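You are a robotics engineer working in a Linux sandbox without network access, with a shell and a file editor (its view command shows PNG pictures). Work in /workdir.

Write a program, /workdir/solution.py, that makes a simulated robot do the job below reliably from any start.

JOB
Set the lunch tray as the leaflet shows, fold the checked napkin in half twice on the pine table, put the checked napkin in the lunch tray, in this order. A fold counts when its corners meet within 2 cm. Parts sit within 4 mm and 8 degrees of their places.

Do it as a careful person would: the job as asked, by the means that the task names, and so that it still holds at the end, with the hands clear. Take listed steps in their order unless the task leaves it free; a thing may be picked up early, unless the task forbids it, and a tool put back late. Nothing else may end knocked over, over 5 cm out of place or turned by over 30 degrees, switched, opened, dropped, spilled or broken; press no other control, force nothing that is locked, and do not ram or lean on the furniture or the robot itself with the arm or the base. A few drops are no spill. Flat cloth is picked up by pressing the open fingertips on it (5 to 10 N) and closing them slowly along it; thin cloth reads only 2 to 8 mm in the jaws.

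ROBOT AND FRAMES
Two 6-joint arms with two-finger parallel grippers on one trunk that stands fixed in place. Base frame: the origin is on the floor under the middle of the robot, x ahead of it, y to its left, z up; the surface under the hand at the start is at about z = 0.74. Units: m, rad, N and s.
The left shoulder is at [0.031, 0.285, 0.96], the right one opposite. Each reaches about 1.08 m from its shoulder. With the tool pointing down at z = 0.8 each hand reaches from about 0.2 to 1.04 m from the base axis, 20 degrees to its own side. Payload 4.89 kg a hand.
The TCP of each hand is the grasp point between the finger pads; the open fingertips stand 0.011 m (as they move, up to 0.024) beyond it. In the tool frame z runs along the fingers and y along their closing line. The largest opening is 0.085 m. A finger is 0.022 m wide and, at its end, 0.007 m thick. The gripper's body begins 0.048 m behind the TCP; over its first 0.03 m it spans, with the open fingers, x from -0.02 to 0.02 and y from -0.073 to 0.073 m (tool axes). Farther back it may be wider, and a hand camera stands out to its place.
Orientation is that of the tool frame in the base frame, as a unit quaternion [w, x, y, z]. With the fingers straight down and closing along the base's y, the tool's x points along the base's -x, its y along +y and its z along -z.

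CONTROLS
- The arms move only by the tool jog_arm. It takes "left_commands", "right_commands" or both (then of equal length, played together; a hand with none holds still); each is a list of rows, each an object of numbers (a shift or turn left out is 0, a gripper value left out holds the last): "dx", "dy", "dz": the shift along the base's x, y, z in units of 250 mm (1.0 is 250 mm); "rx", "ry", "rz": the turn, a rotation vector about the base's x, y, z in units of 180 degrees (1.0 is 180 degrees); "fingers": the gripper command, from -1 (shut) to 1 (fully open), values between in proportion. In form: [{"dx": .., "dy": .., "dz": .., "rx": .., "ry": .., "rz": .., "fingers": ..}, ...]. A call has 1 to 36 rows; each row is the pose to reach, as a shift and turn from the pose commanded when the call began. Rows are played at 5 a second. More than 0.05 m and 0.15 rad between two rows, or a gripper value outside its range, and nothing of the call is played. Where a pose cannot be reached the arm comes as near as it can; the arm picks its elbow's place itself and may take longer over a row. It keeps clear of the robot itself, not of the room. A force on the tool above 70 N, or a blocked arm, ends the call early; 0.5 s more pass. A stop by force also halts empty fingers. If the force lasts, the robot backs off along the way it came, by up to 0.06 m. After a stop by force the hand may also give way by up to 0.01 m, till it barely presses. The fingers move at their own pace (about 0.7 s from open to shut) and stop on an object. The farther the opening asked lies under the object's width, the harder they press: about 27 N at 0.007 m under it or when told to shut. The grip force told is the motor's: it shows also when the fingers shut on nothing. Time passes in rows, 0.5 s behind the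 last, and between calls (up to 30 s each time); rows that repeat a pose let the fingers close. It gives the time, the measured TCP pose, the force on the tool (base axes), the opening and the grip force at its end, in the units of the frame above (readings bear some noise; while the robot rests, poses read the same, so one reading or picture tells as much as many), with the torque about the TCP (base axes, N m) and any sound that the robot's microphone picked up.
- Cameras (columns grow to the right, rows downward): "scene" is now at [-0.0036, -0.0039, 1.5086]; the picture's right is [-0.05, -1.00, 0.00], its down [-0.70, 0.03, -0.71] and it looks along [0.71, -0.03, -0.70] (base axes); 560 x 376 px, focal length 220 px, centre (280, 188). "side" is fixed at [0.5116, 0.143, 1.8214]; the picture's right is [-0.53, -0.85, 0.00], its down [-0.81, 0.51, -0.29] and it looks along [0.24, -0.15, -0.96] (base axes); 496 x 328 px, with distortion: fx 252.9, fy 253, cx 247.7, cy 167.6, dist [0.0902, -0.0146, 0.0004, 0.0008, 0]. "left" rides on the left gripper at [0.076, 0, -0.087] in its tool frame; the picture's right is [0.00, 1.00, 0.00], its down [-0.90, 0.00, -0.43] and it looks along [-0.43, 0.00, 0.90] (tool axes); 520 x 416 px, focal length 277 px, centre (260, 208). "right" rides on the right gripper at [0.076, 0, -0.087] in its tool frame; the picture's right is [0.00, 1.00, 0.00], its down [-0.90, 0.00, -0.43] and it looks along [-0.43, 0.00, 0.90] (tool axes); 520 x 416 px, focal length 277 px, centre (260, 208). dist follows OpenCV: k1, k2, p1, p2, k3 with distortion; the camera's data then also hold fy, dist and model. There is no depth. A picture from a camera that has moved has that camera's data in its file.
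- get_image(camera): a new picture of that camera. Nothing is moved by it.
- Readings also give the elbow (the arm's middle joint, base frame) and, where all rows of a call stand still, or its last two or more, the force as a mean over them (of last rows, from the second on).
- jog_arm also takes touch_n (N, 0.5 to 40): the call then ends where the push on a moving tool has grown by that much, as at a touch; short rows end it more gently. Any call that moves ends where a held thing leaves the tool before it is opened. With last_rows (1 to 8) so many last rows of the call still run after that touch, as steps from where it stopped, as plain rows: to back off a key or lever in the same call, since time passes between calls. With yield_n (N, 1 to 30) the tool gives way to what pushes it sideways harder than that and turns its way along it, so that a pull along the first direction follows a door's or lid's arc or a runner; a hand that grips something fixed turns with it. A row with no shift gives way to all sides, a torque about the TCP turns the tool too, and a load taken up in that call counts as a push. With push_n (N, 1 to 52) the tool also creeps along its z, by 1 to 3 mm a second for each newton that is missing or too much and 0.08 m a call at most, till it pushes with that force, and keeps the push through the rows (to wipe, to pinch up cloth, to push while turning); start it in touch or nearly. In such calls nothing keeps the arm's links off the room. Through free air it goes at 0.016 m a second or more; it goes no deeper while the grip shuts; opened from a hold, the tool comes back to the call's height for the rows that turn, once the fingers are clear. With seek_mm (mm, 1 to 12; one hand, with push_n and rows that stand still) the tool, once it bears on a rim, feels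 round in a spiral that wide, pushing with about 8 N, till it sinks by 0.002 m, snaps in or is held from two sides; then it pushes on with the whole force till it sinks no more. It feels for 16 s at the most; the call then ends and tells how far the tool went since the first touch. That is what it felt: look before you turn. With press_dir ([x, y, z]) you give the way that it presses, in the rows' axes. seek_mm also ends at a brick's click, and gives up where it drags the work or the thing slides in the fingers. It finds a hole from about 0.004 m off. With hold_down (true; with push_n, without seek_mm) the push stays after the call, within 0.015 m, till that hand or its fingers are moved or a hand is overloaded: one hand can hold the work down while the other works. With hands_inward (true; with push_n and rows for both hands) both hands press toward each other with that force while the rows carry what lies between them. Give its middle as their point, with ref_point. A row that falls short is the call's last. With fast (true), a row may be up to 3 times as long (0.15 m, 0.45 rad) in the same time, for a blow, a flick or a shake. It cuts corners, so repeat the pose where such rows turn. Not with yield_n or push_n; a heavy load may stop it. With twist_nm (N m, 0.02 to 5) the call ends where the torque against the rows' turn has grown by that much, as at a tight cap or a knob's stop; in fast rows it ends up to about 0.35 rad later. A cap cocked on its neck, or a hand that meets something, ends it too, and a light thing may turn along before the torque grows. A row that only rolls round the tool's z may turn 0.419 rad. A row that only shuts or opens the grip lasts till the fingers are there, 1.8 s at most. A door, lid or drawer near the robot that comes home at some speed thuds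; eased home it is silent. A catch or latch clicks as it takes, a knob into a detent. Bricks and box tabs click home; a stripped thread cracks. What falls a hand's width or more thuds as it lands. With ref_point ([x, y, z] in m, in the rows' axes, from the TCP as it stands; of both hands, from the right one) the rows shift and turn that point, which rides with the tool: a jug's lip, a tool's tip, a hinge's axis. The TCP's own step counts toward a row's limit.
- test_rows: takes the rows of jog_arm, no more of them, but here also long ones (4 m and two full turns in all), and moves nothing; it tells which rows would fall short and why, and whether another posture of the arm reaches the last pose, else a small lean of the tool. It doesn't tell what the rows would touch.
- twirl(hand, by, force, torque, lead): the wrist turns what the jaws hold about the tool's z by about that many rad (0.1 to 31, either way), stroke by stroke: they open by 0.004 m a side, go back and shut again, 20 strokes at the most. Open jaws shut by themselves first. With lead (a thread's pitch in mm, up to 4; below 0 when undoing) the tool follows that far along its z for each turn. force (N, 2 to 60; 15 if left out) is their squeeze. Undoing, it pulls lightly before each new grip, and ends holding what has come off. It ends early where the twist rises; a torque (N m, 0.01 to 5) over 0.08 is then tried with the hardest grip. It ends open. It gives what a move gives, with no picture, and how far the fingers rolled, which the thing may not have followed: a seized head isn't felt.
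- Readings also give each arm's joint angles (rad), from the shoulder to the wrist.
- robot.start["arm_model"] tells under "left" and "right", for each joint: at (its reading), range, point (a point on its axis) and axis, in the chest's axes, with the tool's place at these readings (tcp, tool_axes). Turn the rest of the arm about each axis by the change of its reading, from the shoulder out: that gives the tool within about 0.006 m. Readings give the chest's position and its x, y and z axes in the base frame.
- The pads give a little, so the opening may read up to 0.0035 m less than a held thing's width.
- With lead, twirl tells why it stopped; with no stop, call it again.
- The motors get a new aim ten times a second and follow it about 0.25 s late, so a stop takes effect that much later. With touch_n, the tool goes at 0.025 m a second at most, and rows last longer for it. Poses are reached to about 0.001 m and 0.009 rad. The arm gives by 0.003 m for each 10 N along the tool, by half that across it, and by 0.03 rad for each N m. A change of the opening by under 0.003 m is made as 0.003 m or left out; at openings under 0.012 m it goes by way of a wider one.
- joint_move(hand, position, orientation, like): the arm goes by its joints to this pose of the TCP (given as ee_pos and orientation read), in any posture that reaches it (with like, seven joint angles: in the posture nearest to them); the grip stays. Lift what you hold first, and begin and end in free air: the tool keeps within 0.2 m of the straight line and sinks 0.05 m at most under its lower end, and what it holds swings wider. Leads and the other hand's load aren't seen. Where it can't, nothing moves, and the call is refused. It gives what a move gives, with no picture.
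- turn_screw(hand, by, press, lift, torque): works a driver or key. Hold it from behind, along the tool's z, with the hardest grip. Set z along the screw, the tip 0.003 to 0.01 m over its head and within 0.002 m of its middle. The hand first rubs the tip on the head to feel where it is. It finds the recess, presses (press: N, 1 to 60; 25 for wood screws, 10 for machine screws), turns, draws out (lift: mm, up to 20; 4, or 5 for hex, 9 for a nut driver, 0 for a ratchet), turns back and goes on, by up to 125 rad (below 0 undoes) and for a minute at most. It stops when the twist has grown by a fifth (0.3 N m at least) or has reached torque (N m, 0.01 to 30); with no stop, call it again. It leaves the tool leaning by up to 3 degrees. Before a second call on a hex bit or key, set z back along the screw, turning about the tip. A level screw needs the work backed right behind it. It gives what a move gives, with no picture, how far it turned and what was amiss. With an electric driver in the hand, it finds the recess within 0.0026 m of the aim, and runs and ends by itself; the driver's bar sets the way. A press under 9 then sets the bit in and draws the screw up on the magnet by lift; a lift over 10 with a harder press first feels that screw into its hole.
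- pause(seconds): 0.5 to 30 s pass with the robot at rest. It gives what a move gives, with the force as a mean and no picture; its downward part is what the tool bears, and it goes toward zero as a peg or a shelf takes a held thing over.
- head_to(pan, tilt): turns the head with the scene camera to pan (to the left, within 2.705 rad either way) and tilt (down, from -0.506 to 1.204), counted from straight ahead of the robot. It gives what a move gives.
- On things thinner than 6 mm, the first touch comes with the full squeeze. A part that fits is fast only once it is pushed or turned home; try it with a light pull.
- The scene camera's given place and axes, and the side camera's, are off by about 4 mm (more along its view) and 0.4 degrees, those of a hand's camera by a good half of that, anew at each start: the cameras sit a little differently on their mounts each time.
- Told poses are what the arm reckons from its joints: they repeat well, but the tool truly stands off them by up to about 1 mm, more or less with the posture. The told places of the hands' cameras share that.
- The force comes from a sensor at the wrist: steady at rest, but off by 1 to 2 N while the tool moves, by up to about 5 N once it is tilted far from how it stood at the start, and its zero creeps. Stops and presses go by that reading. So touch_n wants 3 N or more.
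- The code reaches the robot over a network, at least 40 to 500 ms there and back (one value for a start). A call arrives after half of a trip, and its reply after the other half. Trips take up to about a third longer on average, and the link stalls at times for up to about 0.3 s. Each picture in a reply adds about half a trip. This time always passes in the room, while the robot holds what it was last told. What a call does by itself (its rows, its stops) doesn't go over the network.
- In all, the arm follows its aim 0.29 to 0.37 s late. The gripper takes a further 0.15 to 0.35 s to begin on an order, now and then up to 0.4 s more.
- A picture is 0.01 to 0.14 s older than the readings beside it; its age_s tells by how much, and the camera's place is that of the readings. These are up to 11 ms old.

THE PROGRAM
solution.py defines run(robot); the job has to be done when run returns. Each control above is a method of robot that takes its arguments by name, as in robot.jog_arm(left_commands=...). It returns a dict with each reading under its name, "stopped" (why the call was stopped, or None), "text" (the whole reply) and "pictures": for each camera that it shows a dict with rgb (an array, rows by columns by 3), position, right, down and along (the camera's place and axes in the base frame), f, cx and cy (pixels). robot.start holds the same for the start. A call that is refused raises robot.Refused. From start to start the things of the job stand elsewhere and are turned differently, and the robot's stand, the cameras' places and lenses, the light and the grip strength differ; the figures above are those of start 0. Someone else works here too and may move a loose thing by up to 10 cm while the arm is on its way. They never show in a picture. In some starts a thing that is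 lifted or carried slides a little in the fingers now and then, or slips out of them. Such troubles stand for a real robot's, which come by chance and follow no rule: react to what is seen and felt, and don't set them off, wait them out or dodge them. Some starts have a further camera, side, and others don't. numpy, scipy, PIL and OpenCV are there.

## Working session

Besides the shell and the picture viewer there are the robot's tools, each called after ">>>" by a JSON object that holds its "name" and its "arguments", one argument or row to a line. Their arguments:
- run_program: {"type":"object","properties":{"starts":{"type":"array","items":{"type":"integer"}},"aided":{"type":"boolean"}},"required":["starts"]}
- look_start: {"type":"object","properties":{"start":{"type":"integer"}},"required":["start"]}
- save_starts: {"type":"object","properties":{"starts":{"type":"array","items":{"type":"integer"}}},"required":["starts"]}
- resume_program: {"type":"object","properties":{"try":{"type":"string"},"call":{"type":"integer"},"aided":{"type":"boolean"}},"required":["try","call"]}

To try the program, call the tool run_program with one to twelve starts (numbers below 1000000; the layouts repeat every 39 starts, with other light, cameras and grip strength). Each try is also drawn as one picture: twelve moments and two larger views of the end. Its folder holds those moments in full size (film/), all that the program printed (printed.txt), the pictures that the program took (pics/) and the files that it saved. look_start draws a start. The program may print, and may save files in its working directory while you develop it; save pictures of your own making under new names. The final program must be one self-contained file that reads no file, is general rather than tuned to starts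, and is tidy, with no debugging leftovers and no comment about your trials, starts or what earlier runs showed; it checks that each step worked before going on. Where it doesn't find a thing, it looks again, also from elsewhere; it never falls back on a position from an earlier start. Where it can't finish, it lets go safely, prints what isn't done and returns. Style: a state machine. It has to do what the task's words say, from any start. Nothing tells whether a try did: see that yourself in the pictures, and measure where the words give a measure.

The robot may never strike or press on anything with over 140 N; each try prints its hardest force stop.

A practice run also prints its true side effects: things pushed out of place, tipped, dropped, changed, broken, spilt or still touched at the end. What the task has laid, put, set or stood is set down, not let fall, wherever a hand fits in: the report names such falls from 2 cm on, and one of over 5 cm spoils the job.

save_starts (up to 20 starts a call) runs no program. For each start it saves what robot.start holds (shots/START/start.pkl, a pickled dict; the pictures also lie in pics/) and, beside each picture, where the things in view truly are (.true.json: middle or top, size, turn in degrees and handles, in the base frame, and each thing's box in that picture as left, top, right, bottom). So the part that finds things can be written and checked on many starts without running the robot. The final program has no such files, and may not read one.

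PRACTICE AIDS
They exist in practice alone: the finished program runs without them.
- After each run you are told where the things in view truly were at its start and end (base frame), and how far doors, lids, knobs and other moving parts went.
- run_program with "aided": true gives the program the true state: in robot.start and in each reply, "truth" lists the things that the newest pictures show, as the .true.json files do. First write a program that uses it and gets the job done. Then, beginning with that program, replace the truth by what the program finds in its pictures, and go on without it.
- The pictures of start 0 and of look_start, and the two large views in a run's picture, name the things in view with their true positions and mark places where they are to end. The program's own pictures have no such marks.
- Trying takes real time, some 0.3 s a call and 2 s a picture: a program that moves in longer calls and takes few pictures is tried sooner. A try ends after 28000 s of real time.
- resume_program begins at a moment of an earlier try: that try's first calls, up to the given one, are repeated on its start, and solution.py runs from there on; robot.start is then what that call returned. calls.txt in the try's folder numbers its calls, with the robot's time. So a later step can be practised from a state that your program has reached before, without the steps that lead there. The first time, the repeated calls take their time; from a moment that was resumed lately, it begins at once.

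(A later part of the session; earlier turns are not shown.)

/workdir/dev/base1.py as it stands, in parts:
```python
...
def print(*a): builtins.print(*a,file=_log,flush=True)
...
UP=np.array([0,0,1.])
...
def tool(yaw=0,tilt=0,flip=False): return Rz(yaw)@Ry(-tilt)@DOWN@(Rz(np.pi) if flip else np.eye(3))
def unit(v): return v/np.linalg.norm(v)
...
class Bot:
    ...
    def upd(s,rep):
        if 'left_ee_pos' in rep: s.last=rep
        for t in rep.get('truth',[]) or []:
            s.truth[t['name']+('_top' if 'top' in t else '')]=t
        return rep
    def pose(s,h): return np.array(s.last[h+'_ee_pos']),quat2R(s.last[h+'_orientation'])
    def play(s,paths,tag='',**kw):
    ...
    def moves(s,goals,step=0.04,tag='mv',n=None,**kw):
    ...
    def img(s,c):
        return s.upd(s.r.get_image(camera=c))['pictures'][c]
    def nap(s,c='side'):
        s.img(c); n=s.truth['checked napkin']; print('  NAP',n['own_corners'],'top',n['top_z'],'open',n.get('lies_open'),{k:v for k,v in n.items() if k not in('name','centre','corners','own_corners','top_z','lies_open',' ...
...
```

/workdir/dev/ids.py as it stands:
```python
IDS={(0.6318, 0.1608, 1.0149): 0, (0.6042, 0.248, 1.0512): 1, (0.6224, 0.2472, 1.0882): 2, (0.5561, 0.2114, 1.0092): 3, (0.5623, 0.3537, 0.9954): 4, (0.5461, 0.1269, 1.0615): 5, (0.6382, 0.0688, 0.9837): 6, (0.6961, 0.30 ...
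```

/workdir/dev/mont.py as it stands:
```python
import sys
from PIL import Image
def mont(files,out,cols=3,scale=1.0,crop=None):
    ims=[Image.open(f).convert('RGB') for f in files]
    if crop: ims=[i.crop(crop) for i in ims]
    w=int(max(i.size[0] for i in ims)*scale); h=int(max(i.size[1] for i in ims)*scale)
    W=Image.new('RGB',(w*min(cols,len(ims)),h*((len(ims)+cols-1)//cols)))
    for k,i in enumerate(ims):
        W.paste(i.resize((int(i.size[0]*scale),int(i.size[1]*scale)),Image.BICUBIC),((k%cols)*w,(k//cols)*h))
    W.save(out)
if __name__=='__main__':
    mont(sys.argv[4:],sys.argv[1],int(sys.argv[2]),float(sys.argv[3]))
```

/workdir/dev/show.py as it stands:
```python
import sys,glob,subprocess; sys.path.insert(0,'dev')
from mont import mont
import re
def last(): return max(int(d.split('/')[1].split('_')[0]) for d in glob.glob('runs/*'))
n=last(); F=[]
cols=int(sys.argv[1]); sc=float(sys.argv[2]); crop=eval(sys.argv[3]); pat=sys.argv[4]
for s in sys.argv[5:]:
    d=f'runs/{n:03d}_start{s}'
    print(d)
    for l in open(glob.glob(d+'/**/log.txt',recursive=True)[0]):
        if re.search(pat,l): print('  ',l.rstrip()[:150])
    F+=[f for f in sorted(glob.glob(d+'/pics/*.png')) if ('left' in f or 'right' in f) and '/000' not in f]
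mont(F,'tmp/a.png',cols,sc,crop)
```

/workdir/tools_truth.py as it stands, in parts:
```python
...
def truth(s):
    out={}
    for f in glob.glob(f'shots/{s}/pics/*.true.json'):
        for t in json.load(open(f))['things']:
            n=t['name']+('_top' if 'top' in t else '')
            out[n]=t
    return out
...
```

>>> {"name": "run_program", "arguments": {
  "starts": [18,23,2,24,25],
  "aided": true
}}

```text
start 18: the program ran to its end; ended at 23 s after 20 calls; force stops 0; side effects: none; picture: runs/009_start18/film.png
truly, at the start (base frame, m): olive jar middle [0.589, -0.348, 0.766], turned 166.0 degrees; tiramisu jar middle [0.544, -0.04, 0.771], turned 24.0 degrees; small glass middle [0.588, -0.421, 0.777], turned -95.0 degrees; lemonade bottle middle [0.789, -0.385, 0.809], turned 47.0 degrees; salt cellar middle [0.706, -0.325, 0.768], turned 158.0 degrees; pepper pot middle [0.531, -0.266, 0.768], turned -74.0 degrees; checked napkin middle [0.695, 0.271, 0.74], its own corners [[0.544, 0.453, 0.741], [0.517, 0.131, 0.741], [0.838, 0.097, 0.741], [0.865, 0.419, 0.741]], 100% lying open; pine table top [0.842, 0.08, 0.74], turned -90.0 degrees; lunch tray top [0.713, -0.123, 0.746], turned -90.0 degrees; lunch tray middle [0.744, -0.145, 0.754], turned -90.0 degrees
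truly, at the end (base frame, m): olive jar middle [0.589, -0.348, 0.766], turned 166.0 degrees; tiramisu jar middle [0.544, -0.04, 0.771], turned 24.0 degrees; small glass middle [0.588, -0.421, 0.777], turned -95.0 degrees; lemonade bottle middle [0.789, -0.385, 0.809], turned 47.0 degrees; salt cellar middle [0.706, -0.325, 0.768], turned 158.0 degrees; pepper pot middle [0.531, -0.266, 0.768], turned -74.0 degrees; checked napkin middle [0.659, 0.185, 0.742], its own corners [[0.761, 0.342, 0.753], [0.752, 0.038, 0.761], [0.713, 0.027, 0.741], [0.705, 0.35, 0.741]], 57% lying open; pine table top [0.842, 0.08, 0.74], turned -90.0 degrees; lunch tray top [0.713, -0.123, 0.746], turned -90.0 degrees; lunch tray middle [0.744, -0.145, 0.754], turned -90.0 degrees; leaflet middle [1.042, 0.009, 0.873], turned -85.0 degrees

start 23: the program ran to its end; ended at 29 s after 21 calls; force stops 0; side effects: none; picture: runs/009_start23/film.png
truly, at the start (base frame, m): olive jar middle [0.603, -0.427, 0.766], turned -148.0 degrees; tiramisu jar middle [0.547, -0.054, 0.771], turned 22.0 degrees; small glass middle [0.655, -0.333, 0.777], turned -47.0 degrees; lemonade bottle middle [0.728, -0.435, 0.809], turned -79.0 degrees; salt cellar middle [0.855, -0.348, 0.768], turned -61.0 degrees; pepper pot middle [0.561, -0.247, 0.768], turned 19.0 degrees; checked napkin middle [0.7, 0.26, 0.74], its own corners [[0.514, 0.406, 0.741], [0.554, 0.086, 0.741], [0.875, 0.119, 0.741], [0.835, 0.44, 0.741]], 100% lying open; pine table top [0.842, 0.08, 0.74], turned -90.0 degrees; lunch tray top [0.713, -0.123, 0.746], turned -90.0 degrees; lunch tray middle [0.744, -0.145, 0.754], turned -90.0 degrees
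truly, at the end (base frame, m): olive jar middle [0.603, -0.427, 0.766], turned -148.0 degrees; tiramisu jar middle [0.547, -0.054, 0.771], turned 22.0 degrees; small glass middle [0.655, -0.333, 0.777], turned -47.0 degrees; lemonade bottle middle [0.728, -0.435, 0.809], turned -79.0 degrees; salt cellar middle [0.855, -0.348, 0.768], turned -61.0 degrees; pepper pot middle [0.561, -0.247, 0.768], turned 19.0 degrees; checked napkin middle [0.657, 0.182, 0.743], its own corners [[0.726, 0.333, 0.769], [0.744, 0.035, 0.76], [0.715, 0.025, 0.741], [0.704, 0.348, 0.741]], 54% lying open; pine table top [0.842, 0.08, 0.74], turned -90.0 degrees; lunch tray top [0.713, -0.123, 0.746], turned -90.0 degrees; lunch tray middle [0.744, -0.145, 0.754], turned -90.0 degrees; leaflet middle [1.007, 0.172, 0.873], turned -92.0 degrees

start 2: the program ran to its end; ended at 27 s after 21 calls; force stops 0; side effects: none; picture: runs/009_start2/film.png
truly, at the start (base frame, m): olive jar middle [0.555, -0.007, 0.766], turned 163.0 degrees; tiramisu jar middle [0.675, -0.296, 0.771], turned -157.0 degrees; small glass middle [0.881, -0.418, 0.777], turned -56.0 degrees; lemonade bottle middle [0.637, -0.374, 0.809], turned 116.0 degrees; salt cellar middle [0.753, -0.314, 0.768], turned -166.0 degrees; pepper pot middle [0.531, -0.127, 0.768], turned -122.0 degrees; checked napkin middle [0.737, 0.284, 0.74], its own corners [[0.6, 0.477, 0.741], [0.549, 0.157, 0.741], [0.866, 0.1, 0.741], [0.918, 0.419, 0.741]], 100% lying open; pine table top [0.842, 0.13, 0.74], turned -90.0 degrees; lunch tray top [0.713, -0.073, 0.746], turned -90.0 degrees; lunch tray middle [0.744, -0.095, 0.754], turned -90.0 degrees
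truly, at the end (base frame, m): olive jar middle [0.555, -0.007, 0.766], turned 163.0 degrees; tiramisu jar middle [0.675, -0.296, 0.771], turned -157.0 degrees; small glass middle [0.881, -0.418, 0.777], turned -56.0 degrees; lemonade bottle middle [0.637, -0.374, 0.809], turned 116.0 degrees; salt cellar middle [0.753, -0.314, 0.768], turned -166.0 degrees; pepper pot middle [0.531, -0.127, 0.768], turned -122.0 degrees; checked napkin middle [0.694, 0.228, 0.743], its own corners [[0.754, 0.373, 0.765], [0.76, 0.085, 0.768], [0.753, 0.065, 0.741], [0.762, 0.388, 0.741]], 50% lying open; lunch tray top [0.713, -0.073, 0.746], turned -90.0 degrees; lunch tray middle [0.744, -0.095, 0.754], turned -90.0 degrees; leaflet middle [1.078, 0.071, 0.873], turned -87.0 degrees

start 24: the program ran to its end; ended at 24 s after 21 calls; force stops 0; side effects: none; picture: runs/009_start24/film.png
truly, at the start (base frame, m): olive jar middle [0.54, -0.182, 0.766], turned 23.0 degrees; tiramisu jar middle [0.544, -0.001, 0.771], turned -44.0 degrees; small glass middle [0.655, -0.274, 0.777], turned -80.0 degrees; lemonade bottle middle [0.764, -0.302, 0.809], turned -69.0 degrees; salt cellar middle [0.544, -0.076, 0.768], turned 98.0 degrees; pepper pot middle [0.544, -0.273, 0.768], turned 139.0 degrees; checked napkin middle [0.724, 0.273, 0.74], its own corners [[0.548, 0.429, 0.741], [0.569, 0.107, 0.741], [0.891, 0.122, 0.741], [0.87, 0.444, 0.741]], 100% lying open; pine table top [0.842, 0.13, 0.74], turned -90.0 degrees; lunch tray top [0.713, -0.073, 0.746], turned -90.0 degrees; lunch tray middle [0.744, -0.095, 0.754], turned -90.0 degrees
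truly, at the end (base frame, m): olive jar middle [0.54, -0.182, 0.766], turned 23.0 degrees; tiramisu jar middle [0.544, -0.001, 0.771], turned -44.0 degrees; small glass middle [0.655, -0.274, 0.777], turned -80.0 degrees; lemonade bottle middle [0.764, -0.302, 0.809], turned -69.0 degrees; salt cellar middle [0.544, -0.076, 0.768], turned 98.0 degrees; checked napkin middle [0.617, 0.228, 0.742], its own corners [[0.674, 0.387, 0.746], [0.633, 0.072, 0.743], [0.668, 0.062, 0.741], [0.701, 0.384, 0.741]], 49% lying open; pine table top [0.842, 0.13, 0.74], turned -90.0 degrees; lunch tray top [0.713, -0.073, 0.746], turned -90.0 degrees; lunch tray middle [0.744, -0.095, 0.754], turned -90.0 degrees; leaflet middle [1.07, 0.198, 0.873], turned -89.0 degrees

start 25: the program ran to its end; ended at 22 s after 20 calls; force stops 0; side effects: none; picture: runs/009_start25/film.png
truly, at the start (base frame, m): olive jar middle [0.599, -0.348, 0.766], turned -88.0 degrees; tiramisu jar middle [0.508, -0.046, 0.771], turned -168.0 degrees; small glass middle [0.555, -0.198, 0.777], turned 147.0 degrees; lemonade bottle middle [0.789, -0.288, 0.809], turned -147.0 degrees; salt cellar middle [0.784, -0.381, 0.768], turned -44.0 degrees; pepper pot middle [0.556, 0.031, 0.768], turned -38.0 degrees; checked napkin middle [0.701, 0.268, 0.74], its own corners [[0.56, 0.458, 0.741], [0.515, 0.138, 0.741], [0.834, 0.086, 0.741], [0.879, 0.406, 0.741]], 100% lying open; pine table top [0.842, 0.13, 0.74], turned -90.0 degrees; lunch tray top [0.713, -0.073, 0.746], turned -90.0 degrees; lunch tray middle [0.744, -0.095, 0.754], turned -90.0 degrees
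truly, at the end (base frame, m): tiramisu jar middle [0.508, -0.046, 0.771], turned -168.0 degrees; small glass middle [0.555, -0.198, 0.777], turned 147.0 degrees; lemonade bottle middle [0.789, -0.288, 0.809], turned -147.0 degrees; salt cellar middle [0.784, -0.381, 0.768], turned -44.0 degrees; pepper pot middle [0.556, 0.031, 0.768], turned -38.0 degrees; checked napkin middle [0.655, 0.235, 0.742], its own corners [[0.751, 0.391, 0.754], [0.732, 0.102, 0.756], [0.711, 0.074, 0.741], [0.707, 0.398, 0.741]], 55% lying open; pine table top [0.842, 0.13, 0.74], turned -90.0 degrees; lunch tray top [0.713, -0.073, 0.746], turned -90.0 degrees; lunch tray middle [0.744, -0.095, 0.754], turned -90.0 degrees; leaflet middle [1.062, 0.166, 0.873], turned -97.0 degrees
```

```bash
cd /workdir; python3 dev/show.py 6 1.2 "(130,100,390,300)" "RESULT|pinch|stopped|^spread" 18 23 2 24 25
```

```text
runs/009_start18
   pinch l [0.5401 0.4126 0.7708] -> [0.5404, 0.4134, 0.7654] None t 9.4 F [0.6, 1.5, 5.5] gap 0.0015 17.2 wall 11.6
   pinch r [0.5206 0.1726 0.7698] -> [0.5211, 0.1726, 0.7655] None t 9.4 F [-0.3, -1.9, 8.2] gap 0.0015 27.0 wall 11.6
   RESULT y 0.0 0.035 0 0 [56. -8. 12.] [39. 11. 20.]
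runs/009_start23
   pinch l [0.5186 0.3652 0.7696] -> [0.5196, 0.366, 0.7655] None t 9.2 F [-0.4, 1.8, 7.5] gap 0.0017 44.0 wall 12.5
   pinch r [0.5496 0.1265 0.7703] -> [0.5495, 0.1261, 0.7653] None t 9.2 F [0.3, -1.8, 6.6] gap 0.0017 43.5 wall 12.5
   spread l [0.7039 0.3279 0.7716] -> [0.7039, 0.3278, 0.7688] None t 24.9 F [0.4, -0.7, 0.4] gap 0.0408 0.0 wall 10.0
   spread r [0.7035 0.0473 0.7707] -> [0.703, 0.0464, 0.7653] None t 24.9 F [-0.2, 0.3, 0.6] gap 0.0401 0.1 wall 10.0
   RESULT y 0.0 0.035 0 2 [ 22. -15.  28.] [29. 10. 19.]
runs/009_start2
   pinch l [0.5957 0.4362 0.7719] -> [0.5965, 0.4367, 0.7673] None t 9.2 F [1.4, 2.6, 7.6] gap 0.0055 5.0 wall 12.3
   pinch r [0.5583 0.1964 0.7727] -> [0.5573, 0.1974, 0.7676] None t 9.2 F [-1.4, -2.5, 7.5] gap 0.0017 20.2 wall 12.3
   spread l [0.7603 0.3682 0.7729] -> [0.7597, 0.3686, 0.7729] None t 24.2 F [0.3, 0.2, 0.2] gap 0.0401 0.1 wall 9.9
   spread r [0.7594 0.0855 0.7714] -> [0.7598, 0.0857, 0.7707] None t 24.2 F [-0.2, -0.7, 0.6] gap 0.0401 0.1 wall 9.9
   RESULT y 0.004 0.035 0.5 2 [ -8. -15.  24.] [ 7. 20. 27.]
runs/009_start24
   pinch l [0.587  0.4184 0.7695] -> [0.5877, 0.4185, 0.7659] None t 7.8 F [-1.2, -0.8, 4.8] gap 0.0018 44.7 wall 12.1
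   pinch r [0.6072 0.1209 0.7699] -> [0.6069, 0.1221, 0.7651] None t 7.8 F [-2.3, 1.4, 7.6] gap 0.0018 44.8 wall 12.1
   spread l [0.6943 0.3723 0.7709] -> [0.6941, 0.3722, 0.7668] None t 21.2 F [-1.0, -0.1, 3.8] gap 0.0147 0.6 wall 9.2
   spread r [0.6946 0.0754 0.7711] -> [0.6948, 0.0753, 0.7659] None t 21.2 F [-0.7, 0.0, -0.5] gap 0.0157 0.0 wall 9.2
   RESULT x 0 0.035 0 2 [-27.   3.   5.] [-35.  10.   2.]
runs/009_start25
   pinch l [0.5557 0.4241 0.7698] -> [0.5565, 0.4244, 0.7643] None t 8.0 F [0.1, 2.4, 6.7] gap 0.0023 5.2 wall 10.8
   pinch r [0.5203 0.1713 0.7708] -> [0.5204, 0.1719, 0.7655] None t 8.0 F [0.6, -1.3, 6.0] gap 0.0016 11.8 wall 10.8
   RESULT y 0 0.028 0 0 [44. -7. 13.] [21. 28. 15.]
```

View /workdir/tmp/a.png

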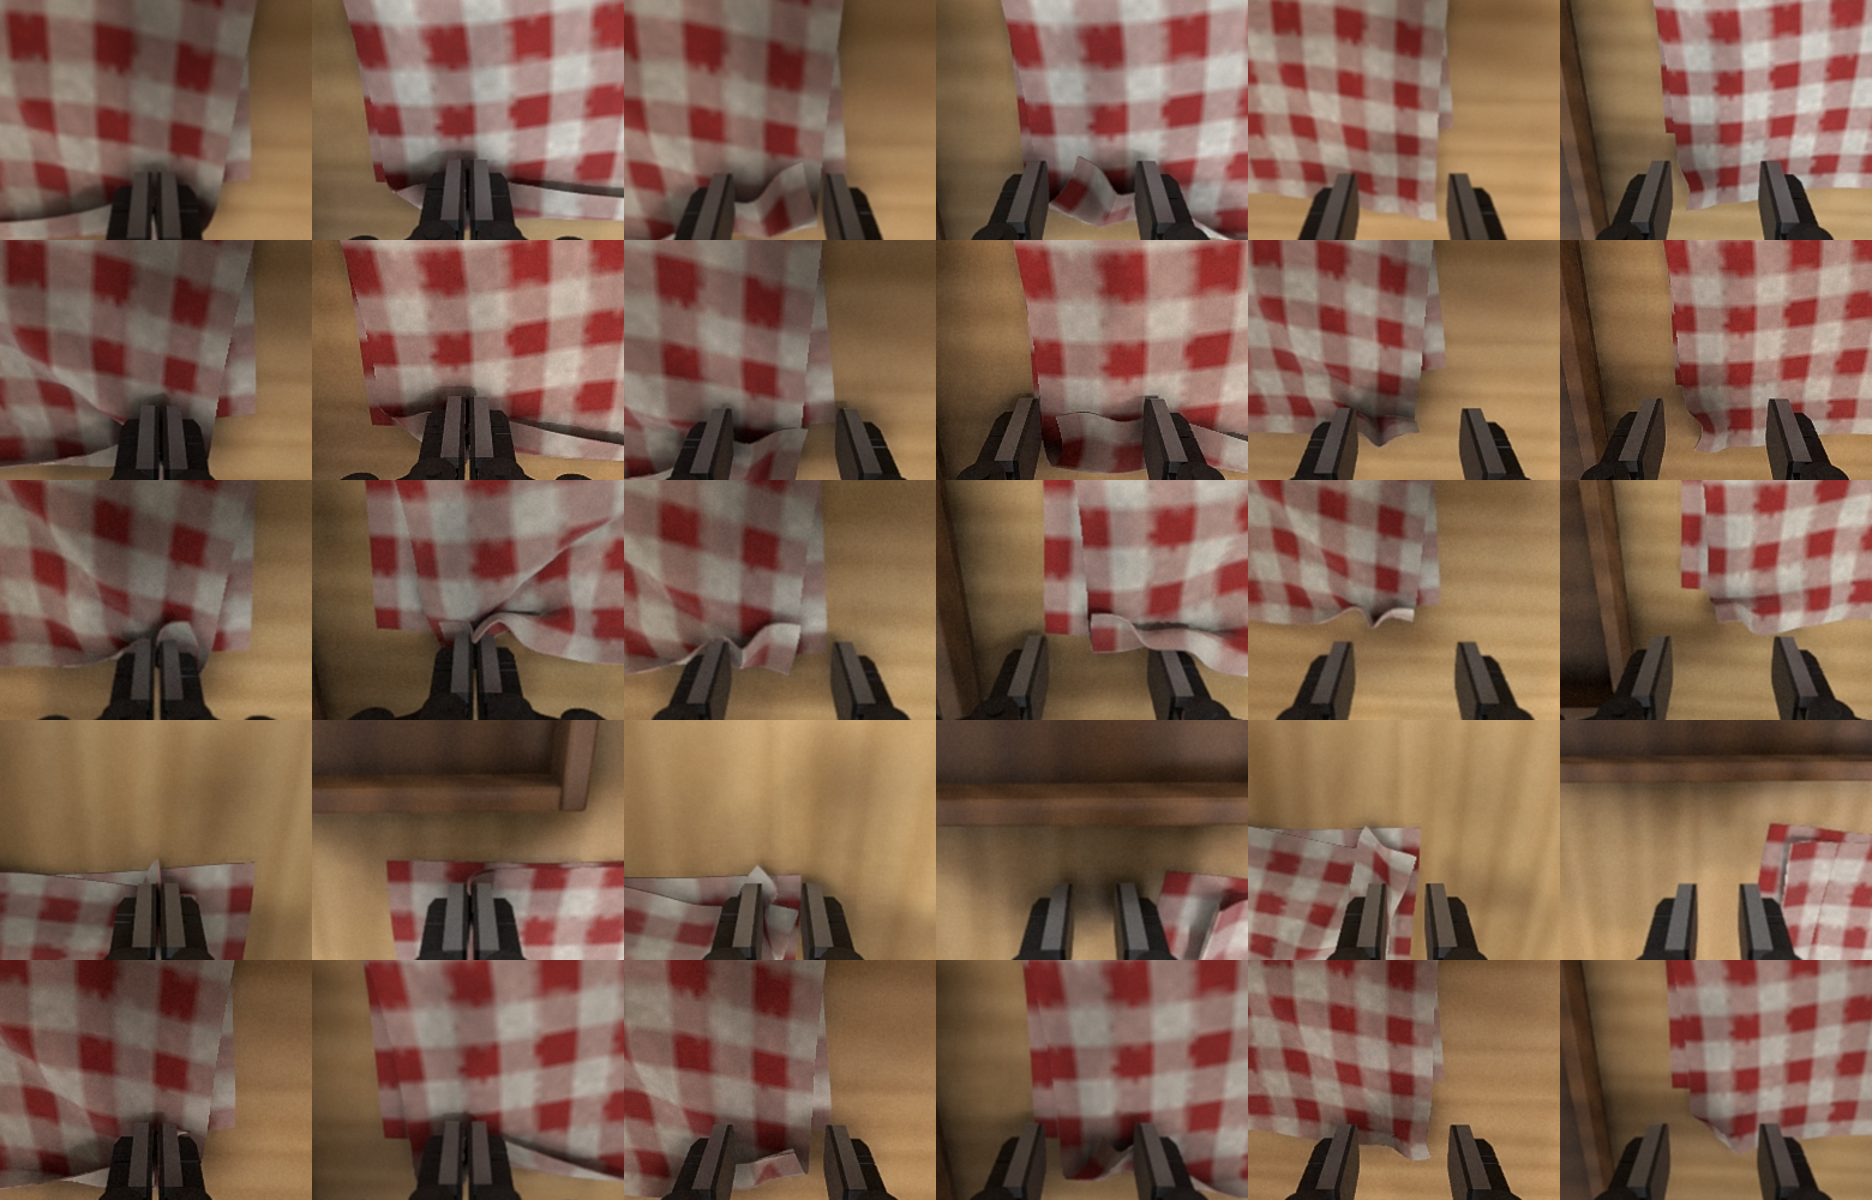

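```bash
cd /workdir; grep '^mv' $(find runs/008_start24 -name log.txt) | tail -2 | cut -c1-250; cat > dev/exp6.py <<'E'
def dense(pts,step):
    out=[]
    for a,b in zip(pts[:-1],pts[1:]):
        n=int(np.ceil(np.linalg.norm(b-a)/step))
        out+=[a+(b-a)*(i+1)/n for i in range(n)]
    return out
def tipoff(R): return 0.024*R[:,2]
def low(R): return 0.011*abs(R[2,0])
def pinch(b,g,R,gap,sh,push=7,ztop=0.741):
    # g: contact point of the lower fingertip corner
    H=list(g)
    off={h:tipoff(R[h])+0.011*R[h][:,0]*(-np.sign(R[h][2,0]) if abs(R[h][2,0])>0.05 else 0) for h in H}
    g={h:np.array([g[h][0],g[h][1],ztop]) for h in H}
    b.moves({h:(g[h]+0.12*UP-off[h],R[h],gap) for h in H})
    b.moves({h:(g[h]+0.005*UP-off[h],R[h],gap) for h in H})
    P={h:b.pose(h)[0] for h in H}
    n=7
    b.play({h:[(P[h],R[h],gap)]*3+[(P[h]+sh[h]*gap/2*min(1,(i+1)/n),R[h],gap*max(0,1-(i+1)/n)) for i in range(n+1)] for h in H},'pinch',push_n=push,press_dir=[0,0,-1])
def fold1(b,t0,t1,short,comb,gap=0.035):
    C=b.nap(); tb=np.array(b.truth['pine table_top']['top'])
    ex=unit(C[3]-C[0]); ey=unit(C[0]-C[1]); yaw=np.arctan2(ex[1],ex[0])
    H=('left','right'); sg={'left':1,'right':-1}
    ins=0.004 if t0 else -0.002
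    g={'left':C[0]+ins*ex-(gap/2+0.006)*ey,'right':C[1]+ins*ex+(gap/2+0.006)*ey}
    pinch(b,g,{h:tool(yaw,t0) for h in H},gap,{h:-sg[h]*ey for h in H})
    b.nap()
    P={h:b.pose(h)[0] for h in H}
    b.moves({h:(P[h]+0.03*UP,None,0) for h in H},step=0.015)
    w=np.linalg.norm(P['left']-P['right']); xe=tb[0]-0.355
    yc=tb[1]-0.095+0.04+0.16
    x0=xe-0.03
    b.moves({h:(np.array([x0,yc+sg[h]*w/2,0.776])-tipoff(tool(0,0)),tool(0,0),0) for h in H},step=0.025)
    C=b.nap()
    xf=(C[2][0]+C[3][0])/2-short; dy=(C[2][1]+C[3][1])/2-yc
    pts=dense([np.array(p) for p in ([x0,0,0.776],[x0+0.10,dy*0.3,0.85],[x0+0.14,dy/2,0.85],[xf-0.05,dy,0.77],[xf,dy,0.752])],0.02)
    path={h:[] for h in H}
    for i,p in enumerate(pts):
        for h in H:
            Rt=tool(0,-t1*min(1,(i+1)/len(pts)*1.3))
            path[h].append((p+[0,yc+sg[h]*w/2,low(Rt)]-tipoff(Rt),Rt,0))
    b.play(path,'arc'); b.img('left'); b.img('right'); b.nap()
    b.moves({h:(b.pose(h)[0]+[0,sg[h]*0.012,0],None,0.035) for h in H},n=4)
    if comb: b.moves({h:(b.pose(h)[0]+[comb,0,0],None,None) for h in H},step=0.01)
    b.moves({h:(b.pose(h)[0]+0.05*UP+[0.01,0,0],None,None) for h in H},step=0.015)
    b.upd(b.r.pause(seconds=1))
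    b.img('left'); b.img('right'); C=b.nap()
    print('RESULT1',t0,t1,short,comb,(C[0]-C[3])*1000,(C[1]-C[2])*1000)
    b.moves({'right':([0.5,-0.3,1.0],tool(),None),'left':(C.mean(0)+[-0.1,0,0.2],tool(),None)})
def fold2(b,t0,t1,short,gap=0.035,ins=0.004,at=0.08,push=7):
    C=b.nap(); h='left'
    ey=unit(C[3]-C[2]); ex=np.cross(ey,UP); yaw=np.arctan2(-ey[1],-ey[0])
    e=min(C[0]@ey,C[3]@ey); f=(C[0]+C[3])@ex/2
    g=ex*(f-at)+ey*(e-ins)
    pinch(b,{h:g},{h:tool(yaw,t0)},gap,{h:0*ex},push,0.743)
    b.img('left'); b.nap()
    p0=b.pose(h)[0]+tipoff(b.pose(h)[1]); p0[2]=0.75
    L=g@ey-(C[1]+C[2])@ey/2-short
    side=((C[1]+C[2])@ex/2-f)*ex
    pts=dense([p0,p0-ey*0.01+0.03*UP,p0-ey*0.11+0.10*UP+side*0.3,p0-ey*0.15+0.10*UP+side*0.5,p0-ey*(L-0.05)+0.025*UP+side,p0-ey*L+0.007*UP+side],0.02)
    path=[]
    for i,p in enumerate(pts):
        Rt=tool(yaw,t0-(t0+t1)*min(1,(i+1)/len(pts)*1.3))
        path.append((p+low(Rt)*UP-tipoff(Rt),Rt,0))
    b.play({h:path[:9]},'arc'); b.img('left'); b.nap()
    b.play({h:path[9:]},'arc'); b.img('left'); b.nap()
    b.moves({h:(None,None,0.035)},n=4)
    b.moves({h:(b.pose(h)[0]+0.05*UP-ey*0.02,None,None)},step=0.015)
    b.moves({h:(np.array([f-0.16,C[2][1]+0.08,0.9]),tool(0,-0.2),0.085)})
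    b.img('left'); C=b.nap()
    print('RESULT2',t0,t1,short,((C-C[2])*1000).round().tolist())
def run(robot):
    b=Bot(robot)
    sid=IDS[tuple(robot.start['left_ee_pos'])]
    fold1(b,*{18:(0,0,0.05,0),23:(0.6,0,0.025,0),24:(0.6,0,0.025,0.04),25:(0.6,0.3,0.02,0.03)}[sid])
    fold2(b,*{18:(0,0.6,0.025),23:(0.6,0.6,0.015),24:(0.6,0.9,0.01),25:(0.6,0.6,0.015,0.05,0.015)}[sid])
E
cat dev/base1.py dev/ids.py dev/exp6.py > solution.py
```

```text
mv l [0.3862 0.3535 0.8001] -> [0.5002, 0.3759, 0.7957] None t 11.2 F [-0.1, 0.1, 0.3] gap 0.0018 44.9 wall 7.7
mv r [0.3862 0.1165 0.8001] -> [0.495, 0.1372, 0.7938] None t 11.2 F [-1.0, 1.5, -1.4] gap 0.0018 44.6 wall 7.7
```

>>> {"name": "run_program", "arguments": {
  "starts": [18,23,24,25],
  "aided": true
}}

```text
start 18: the program ran to its end; ended at 52 s after 36 calls; force stops 0; side effects: none; picture: runs/010_start18/film.png
truly, at the start (base frame, m): olive jar middle [0.589, -0.348, 0.766], turned 166.0 degrees; tiramisu jar middle [0.544, -0.04, 0.771], turned 24.0 degrees; small glass middle [0.588, -0.421, 0.777], turned -95.0 degrees; lemonade bottle middle [0.789, -0.385, 0.809], turned 47.0 degrees; salt cellar middle [0.706, -0.325, 0.768], turned 158.0 degrees; pepper pot middle [0.531, -0.266, 0.768], turned -74.0 degrees; checked napkin middle [0.695, 0.271, 0.74], its own corners [[0.544, 0.453, 0.741], [0.517, 0.131, 0.741], [0.838, 0.097, 0.741], [0.865, 0.419, 0.741]], 100% lying open; pine table top [0.842, 0.08, 0.74], turned -90.0 degrees; lunch tray top [0.713, -0.123, 0.746], turned -90.0 degrees; lunch tray middle [0.744, -0.145, 0.754], turned -90.0 degrees
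truly, at the end (base frame, m): olive jar middle [0.589, -0.348, 0.766], turned 166.0 degrees; tiramisu jar middle [0.544, -0.04, 0.771], turned 24.0 degrees; small glass middle [0.588, -0.421, 0.777], turned -95.0 degrees; lemonade bottle middle [0.789, -0.385, 0.809], turned 47.0 degrees; salt cellar middle [0.706, -0.325, 0.768], turned 158.0 degrees; pepper pot middle [0.531, -0.266, 0.768], turned -74.0 degrees; checked napkin middle [0.682, 0.125, 0.748], its own corners [[0.646, 0.118, 0.762], [0.709, 0.061, 0.744], [0.78, 0.042, 0.741], [0.632, 0.174, 0.759]], 30% lying open; pine table top [0.842, 0.08, 0.74], turned -90.0 degrees; lunch tray top [0.713, -0.123, 0.746], turned -90.0 degrees; lunch tray middle [0.744, -0.145, 0.754], turned -90.0 degrees

start 23: the program crashed; ended at 50 s after 29 calls; force stops 0; side effects: none; picture: runs/010_start23/film.png
truly, at the start (base frame, m): olive jar middle [0.603, -0.427, 0.766], turned -148.0 degrees; tiramisu jar middle [0.547, -0.054, 0.771], turned 22.0 degrees; small glass middle [0.655, -0.333, 0.777], turned -47.0 degrees; lemonade bottle middle [0.728, -0.435, 0.809], turned -79.0 degrees; salt cellar middle [0.855, -0.348, 0.768], turned -61.0 degrees; pepper pot middle [0.561, -0.247, 0.768], turned 19.0 degrees; checked napkin middle [0.7, 0.26, 0.74], its own corners [[0.514, 0.406, 0.741], [0.554, 0.086, 0.741], [0.875, 0.119, 0.741], [0.835, 0.44, 0.741]], 100% lying open; pine table top [0.842, 0.08, 0.74], turned -90.0 degrees; lunch tray top [0.713, -0.123, 0.746], turned -90.0 degrees; lunch tray middle [0.744, -0.145, 0.754], turned -90.0 degrees
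truly, at the end (base frame, m): olive jar middle [0.603, -0.427, 0.766], turned -148.0 degrees; tiramisu jar middle [0.547, -0.054, 0.771], turned 22.0 degrees; small glass middle [0.655, -0.333, 0.777], turned -47.0 degrees; lemonade bottle middle [0.728, -0.435, 0.809], turned -79.0 degrees; salt cellar middle [0.855, -0.348, 0.768], turned -61.0 degrees; pepper pot middle [0.561, -0.247, 0.768], turned 19.0 degrees; checked napkin middle [0.654, 0.165, 0.744], its own corners [[0.494, 0.182, 0.745], [0.702, 0.054, 0.748], [0.796, 0.036, 0.741], [0.726, 0.352, 0.741]], 64% lying open; pine table top [0.842, 0.08, 0.74], turned -90.0 degrees; lunch tray top [0.713, -0.123, 0.746], turned -90.0 degrees; lunch tray middle [0.744, -0.145, 0.754], turned -90.0 degrees; leaflet middle [1.007, 0.172, 0.873], turned -92.0 degrees
Traceback (most recent call last):
  File "solution.py", line 135, in run
    fold2(b,*{18:(0,0.6,0.025),23:(0.6,0.6,0.015),24:(0.6,0.9,0.01),25:(0.6,0.6,0.015,0.05,0.015)}[sid])
    ~~~~~^^^^^^^^^^^^^^^^^^^^^^^^^^^^^^^^^^^^^^^^^^^^^^^^^^^^^^^^^^^^^^^^^^^^^^^^^^^^^^^^^^^^^^^^^^^^^^^
  File "solution.py", line 125, in fold2
    b.play({h:path[9:]},'arc'); b.img('left'); b.nap()
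    ~~~~~~^^^^^^^^^^^^^^^^^^^^
  File "solution.py", line 36, in play
    rep=s.upd(s.r.jog_arm(**cm,**kw))
              ~~~~~~~~~~~^^^^^^^^^^^
Refused: row 1 steps farther than a row can; nothing moved

start 24: the program ran to its end; ended at 52 s after 37 calls; force stops 0; side effects: none; picture: runs/010_start24/film.png
truly, at the start (base frame, m): olive jar middle [0.54, -0.182, 0.766], turned 23.0 degrees; tiramisu jar middle [0.544, -0.001, 0.771], turned -44.0 degrees; small glass middle [0.655, -0.274, 0.777], turned -80.0 degrees; lemonade bottle middle [0.764, -0.302, 0.809], turned -69.0 degrees; salt cellar middle [0.544, -0.076, 0.768], turned 98.0 degrees; pepper pot middle [0.544, -0.273, 0.768], turned 139.0 degrees; checked napkin middle [0.724, 0.273, 0.74], its own corners [[0.548, 0.429, 0.741], [0.569, 0.107, 0.741], [0.891, 0.122, 0.741], [0.87, 0.444, 0.741]], 100% lying open; pine table top [0.842, 0.13, 0.74], turned -90.0 degrees; lunch tray top [0.713, -0.073, 0.746], turned -90.0 degrees; lunch tray middle [0.744, -0.095, 0.754], turned -90.0 degrees
truly, at the end (base frame, m): olive jar middle [0.54, -0.182, 0.766], turned 23.0 degrees; tiramisu jar middle [0.544, -0.001, 0.771], turned -44.0 degrees; small glass middle [0.655, -0.274, 0.777], turned -80.0 degrees; lemonade bottle middle [0.764, -0.302, 0.809], turned -69.0 degrees; salt cellar middle [0.544, -0.076, 0.768], turned 98.0 degrees; pepper pot middle [0.544, -0.273, 0.768], turned 139.0 degrees; checked napkin middle [0.673, 0.185, 0.744], its own corners [[0.514, 0.222, 0.744], [0.718, 0.06, 0.749], [0.783, 0.038, 0.741], [0.768, 0.361, 0.741]], 63% lying open; pine table top [0.842, 0.13, 0.74], turned -90.0 degrees; lunch tray top [0.714, -0.078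, 0.746], turned -90.0 degrees; lunch tray middle [0.745, -0.1, 0.754], turned -90.0 degrees

start 25: the program ran to its end; ended at 54 s after 37 calls; force stops 0; side effects: none; picture: runs/010_start25/film.png
truly, at the start (base frame, m): olive jar middle [0.599, -0.348, 0.766], turned -88.0 degrees; tiramisu jar middle [0.508, -0.046, 0.771], turned -168.0 degrees; small glass middle [0.555, -0.198, 0.777], turned 147.0 degrees; lemonade bottle middle [0.789, -0.288, 0.809], turned -147.0 degrees; salt cellar middle [0.784, -0.381, 0.768], turned -44.0 degrees; pepper pot middle [0.556, 0.031, 0.768], turned -38.0 degrees; checked napkin middle [0.701, 0.268, 0.74], its own corners [[0.56, 0.458, 0.741], [0.515, 0.138, 0.741], [0.834, 0.086, 0.741], [0.879, 0.406, 0.741]], 100% lying open; pine table top [0.842, 0.13, 0.74], turned -90.0 degrees; lunch tray top [0.713, -0.073, 0.746], turned -90.0 degrees; lunch tray middle [0.744, -0.095, 0.754], turned -90.0 degrees
truly, at the end (base frame, m): olive jar middle [0.599, -0.348, 0.766], turned -88.0 degrees; tiramisu jar middle [0.508, -0.046, 0.771], turned -168.0 degrees; small glass middle [0.555, -0.198, 0.777], turned 147.0 degrees; lemonade bottle middle [0.789, -0.288, 0.809], turned -147.0 degrees; salt cellar middle [0.784, -0.381, 0.768], turned -44.0 degrees; pepper pot middle [0.556, 0.031, 0.768], turned -38.0 degrees; checked napkin middle [0.626, 0.222, 0.75], its own corners [[0.603, 0.1, 0.741], [0.51, 0.208, 0.741], [0.812, 0.174, 0.741], [0.555, 0.266, 0.772]], 35% lying open; pine table top [0.842, 0.13, 0.74], turned -90.0 degrees; lunch tray top [0.713, -0.073, 0.746], turned -90.0 degrees; lunch tray middle [0.744, -0.095, 0.754], turned -90.0 degrees; leaflet middle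 [1.062, 0.166, 0.873], turned -97.0 degrees
```

```bash
cd /workdir; python3 dev/show.py 8 0.65 "(80,40,440,340)" "RESULT|pinch|stopped" 18 23 24 25
```

```text
runs/010_start18
   pinch l [0.5382 0.4125 0.7701] -> [0.539, 0.4133, 0.7653] None t 9.2 F [0.0, 2.2, 7.8] gap 0.0015 19.5 wall 10.7
   pinch r [0.5178 0.173  0.77  ] -> [0.5193, 0.1734, 0.7655] None t 9.2 F [-0.4, -2.1, 6.4] gap 0.0015 27.0 wall 10.7
   RESULT1 0 0 0.05 0 [-49. -19.   2.] [-70.  25.   1.]
   pinch l [0.6517 0.3343 0.7709] -> [0.6528, 0.3346, 0.7667] None t 39.0 F [0.1, -0.7, 6.8] gap 0.0048 4.0 wall 37.6
   RESULT2 0 0.6 0.025 [[-134.0, 76.0, 21.0], [-71.0, 19.0, 3.0], [0.0, 0.0, 0.0], [-148.0, 132.0, 18.0]]
runs/010_start23
   pinch l [0.5186 0.3646 0.7715] -> [0.518, 0.3652, 0.7672] None t 9.8 F [-1.2, 2.2, 6.8] gap 0.0 35.6 wall 12.9
   pinch r [0.5493 0.1259 0.7721] -> [0.5494, 0.1261, 0.7664] None t 9.8 F [1.7, -1.3, 6.3] gap 0.0017 43.5 wall 12.9
   RESULT1 0.6 0 0.025 0 [-242. -137.    0.] [-91.  18.  12.]
   pinch l [0.5388 0.2269 0.7738] -> [0.5384, 0.2276, 0.7663] None t 45.0 F [-1.5, 0.1, 8.6] gap 0.0007 43.4 wall 34.2
   arc l [0.5905 0.1098 0.875 ] -> [0.5804, 0.1309, 0.8577] stopped in row 8 (left hand): the held thing left the tool; the commanded pose is now the mea
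runs/010_start24
   pinch l [0.5492 0.388  0.7716] -> [0.5497, 0.3882, 0.7672] None t 7.5 F [-0.7, 1.8, 7.6] gap 0.0 0.4 wall 10.2
   pinch r [0.5658 0.1478 0.7723] -> [0.5662, 0.1483, 0.7657] None t 7.5 F [-1.3, -1.2, 7.6] gap 0.0018 44.8 wall 10.2
   RESULT1 0.6 0 0.025 0.04 [-255. -133.    2.] [-61.  21.  13.]
   pinch l [0.5643 0.2307 0.7739] -> [0.5645, 0.2308, 0.7674] None t 36.1 F [-1.9, -0.6, 6.1] gap 0.0 35.9 wall 15.5
   RESULT2 0.6 0.9 0.01 [[-269.0, 184.0, 3.0], [-65.0, 22.0, 8.0], [0.0, 0.0, 0.0], [-15.0, 323.0, 0.0]]
runs/010_start25
   pinch l [0.5542 0.4164 0.7714] -> [0.5546, 0.4178, 0.7662] None t 7.9 F [1.5, 2.5, 5.6] gap 0.0044 4.4 wall 10.2
   pinch r [0.5211 0.178  0.7724] -> [0.5208, 0.1783, 0.767] None t 7.9 F [0.3, 0.7, 6.7] gap 0.0 28.2 wall 10.2
   RESULT1 0.6 0.3 0.02 0.03 [-26. -35.  18.] [-306.   58.    0.]
   pinch l [0.6576 0.4158 0.7741] -> [0.658, 0.4162, 0.7662] None t 40.6 F [-1.0, -0.1, 7.0] gap 0.0029 9.1 wall 32.8
   RESULT2 0.6 0.6 0.015 [[-209.0, -74.0, 0.0], [-302.0, 34.0, 0.0], [0.0, 0.0, 0.0], [-257.0, 92.0, 31.0]]
```

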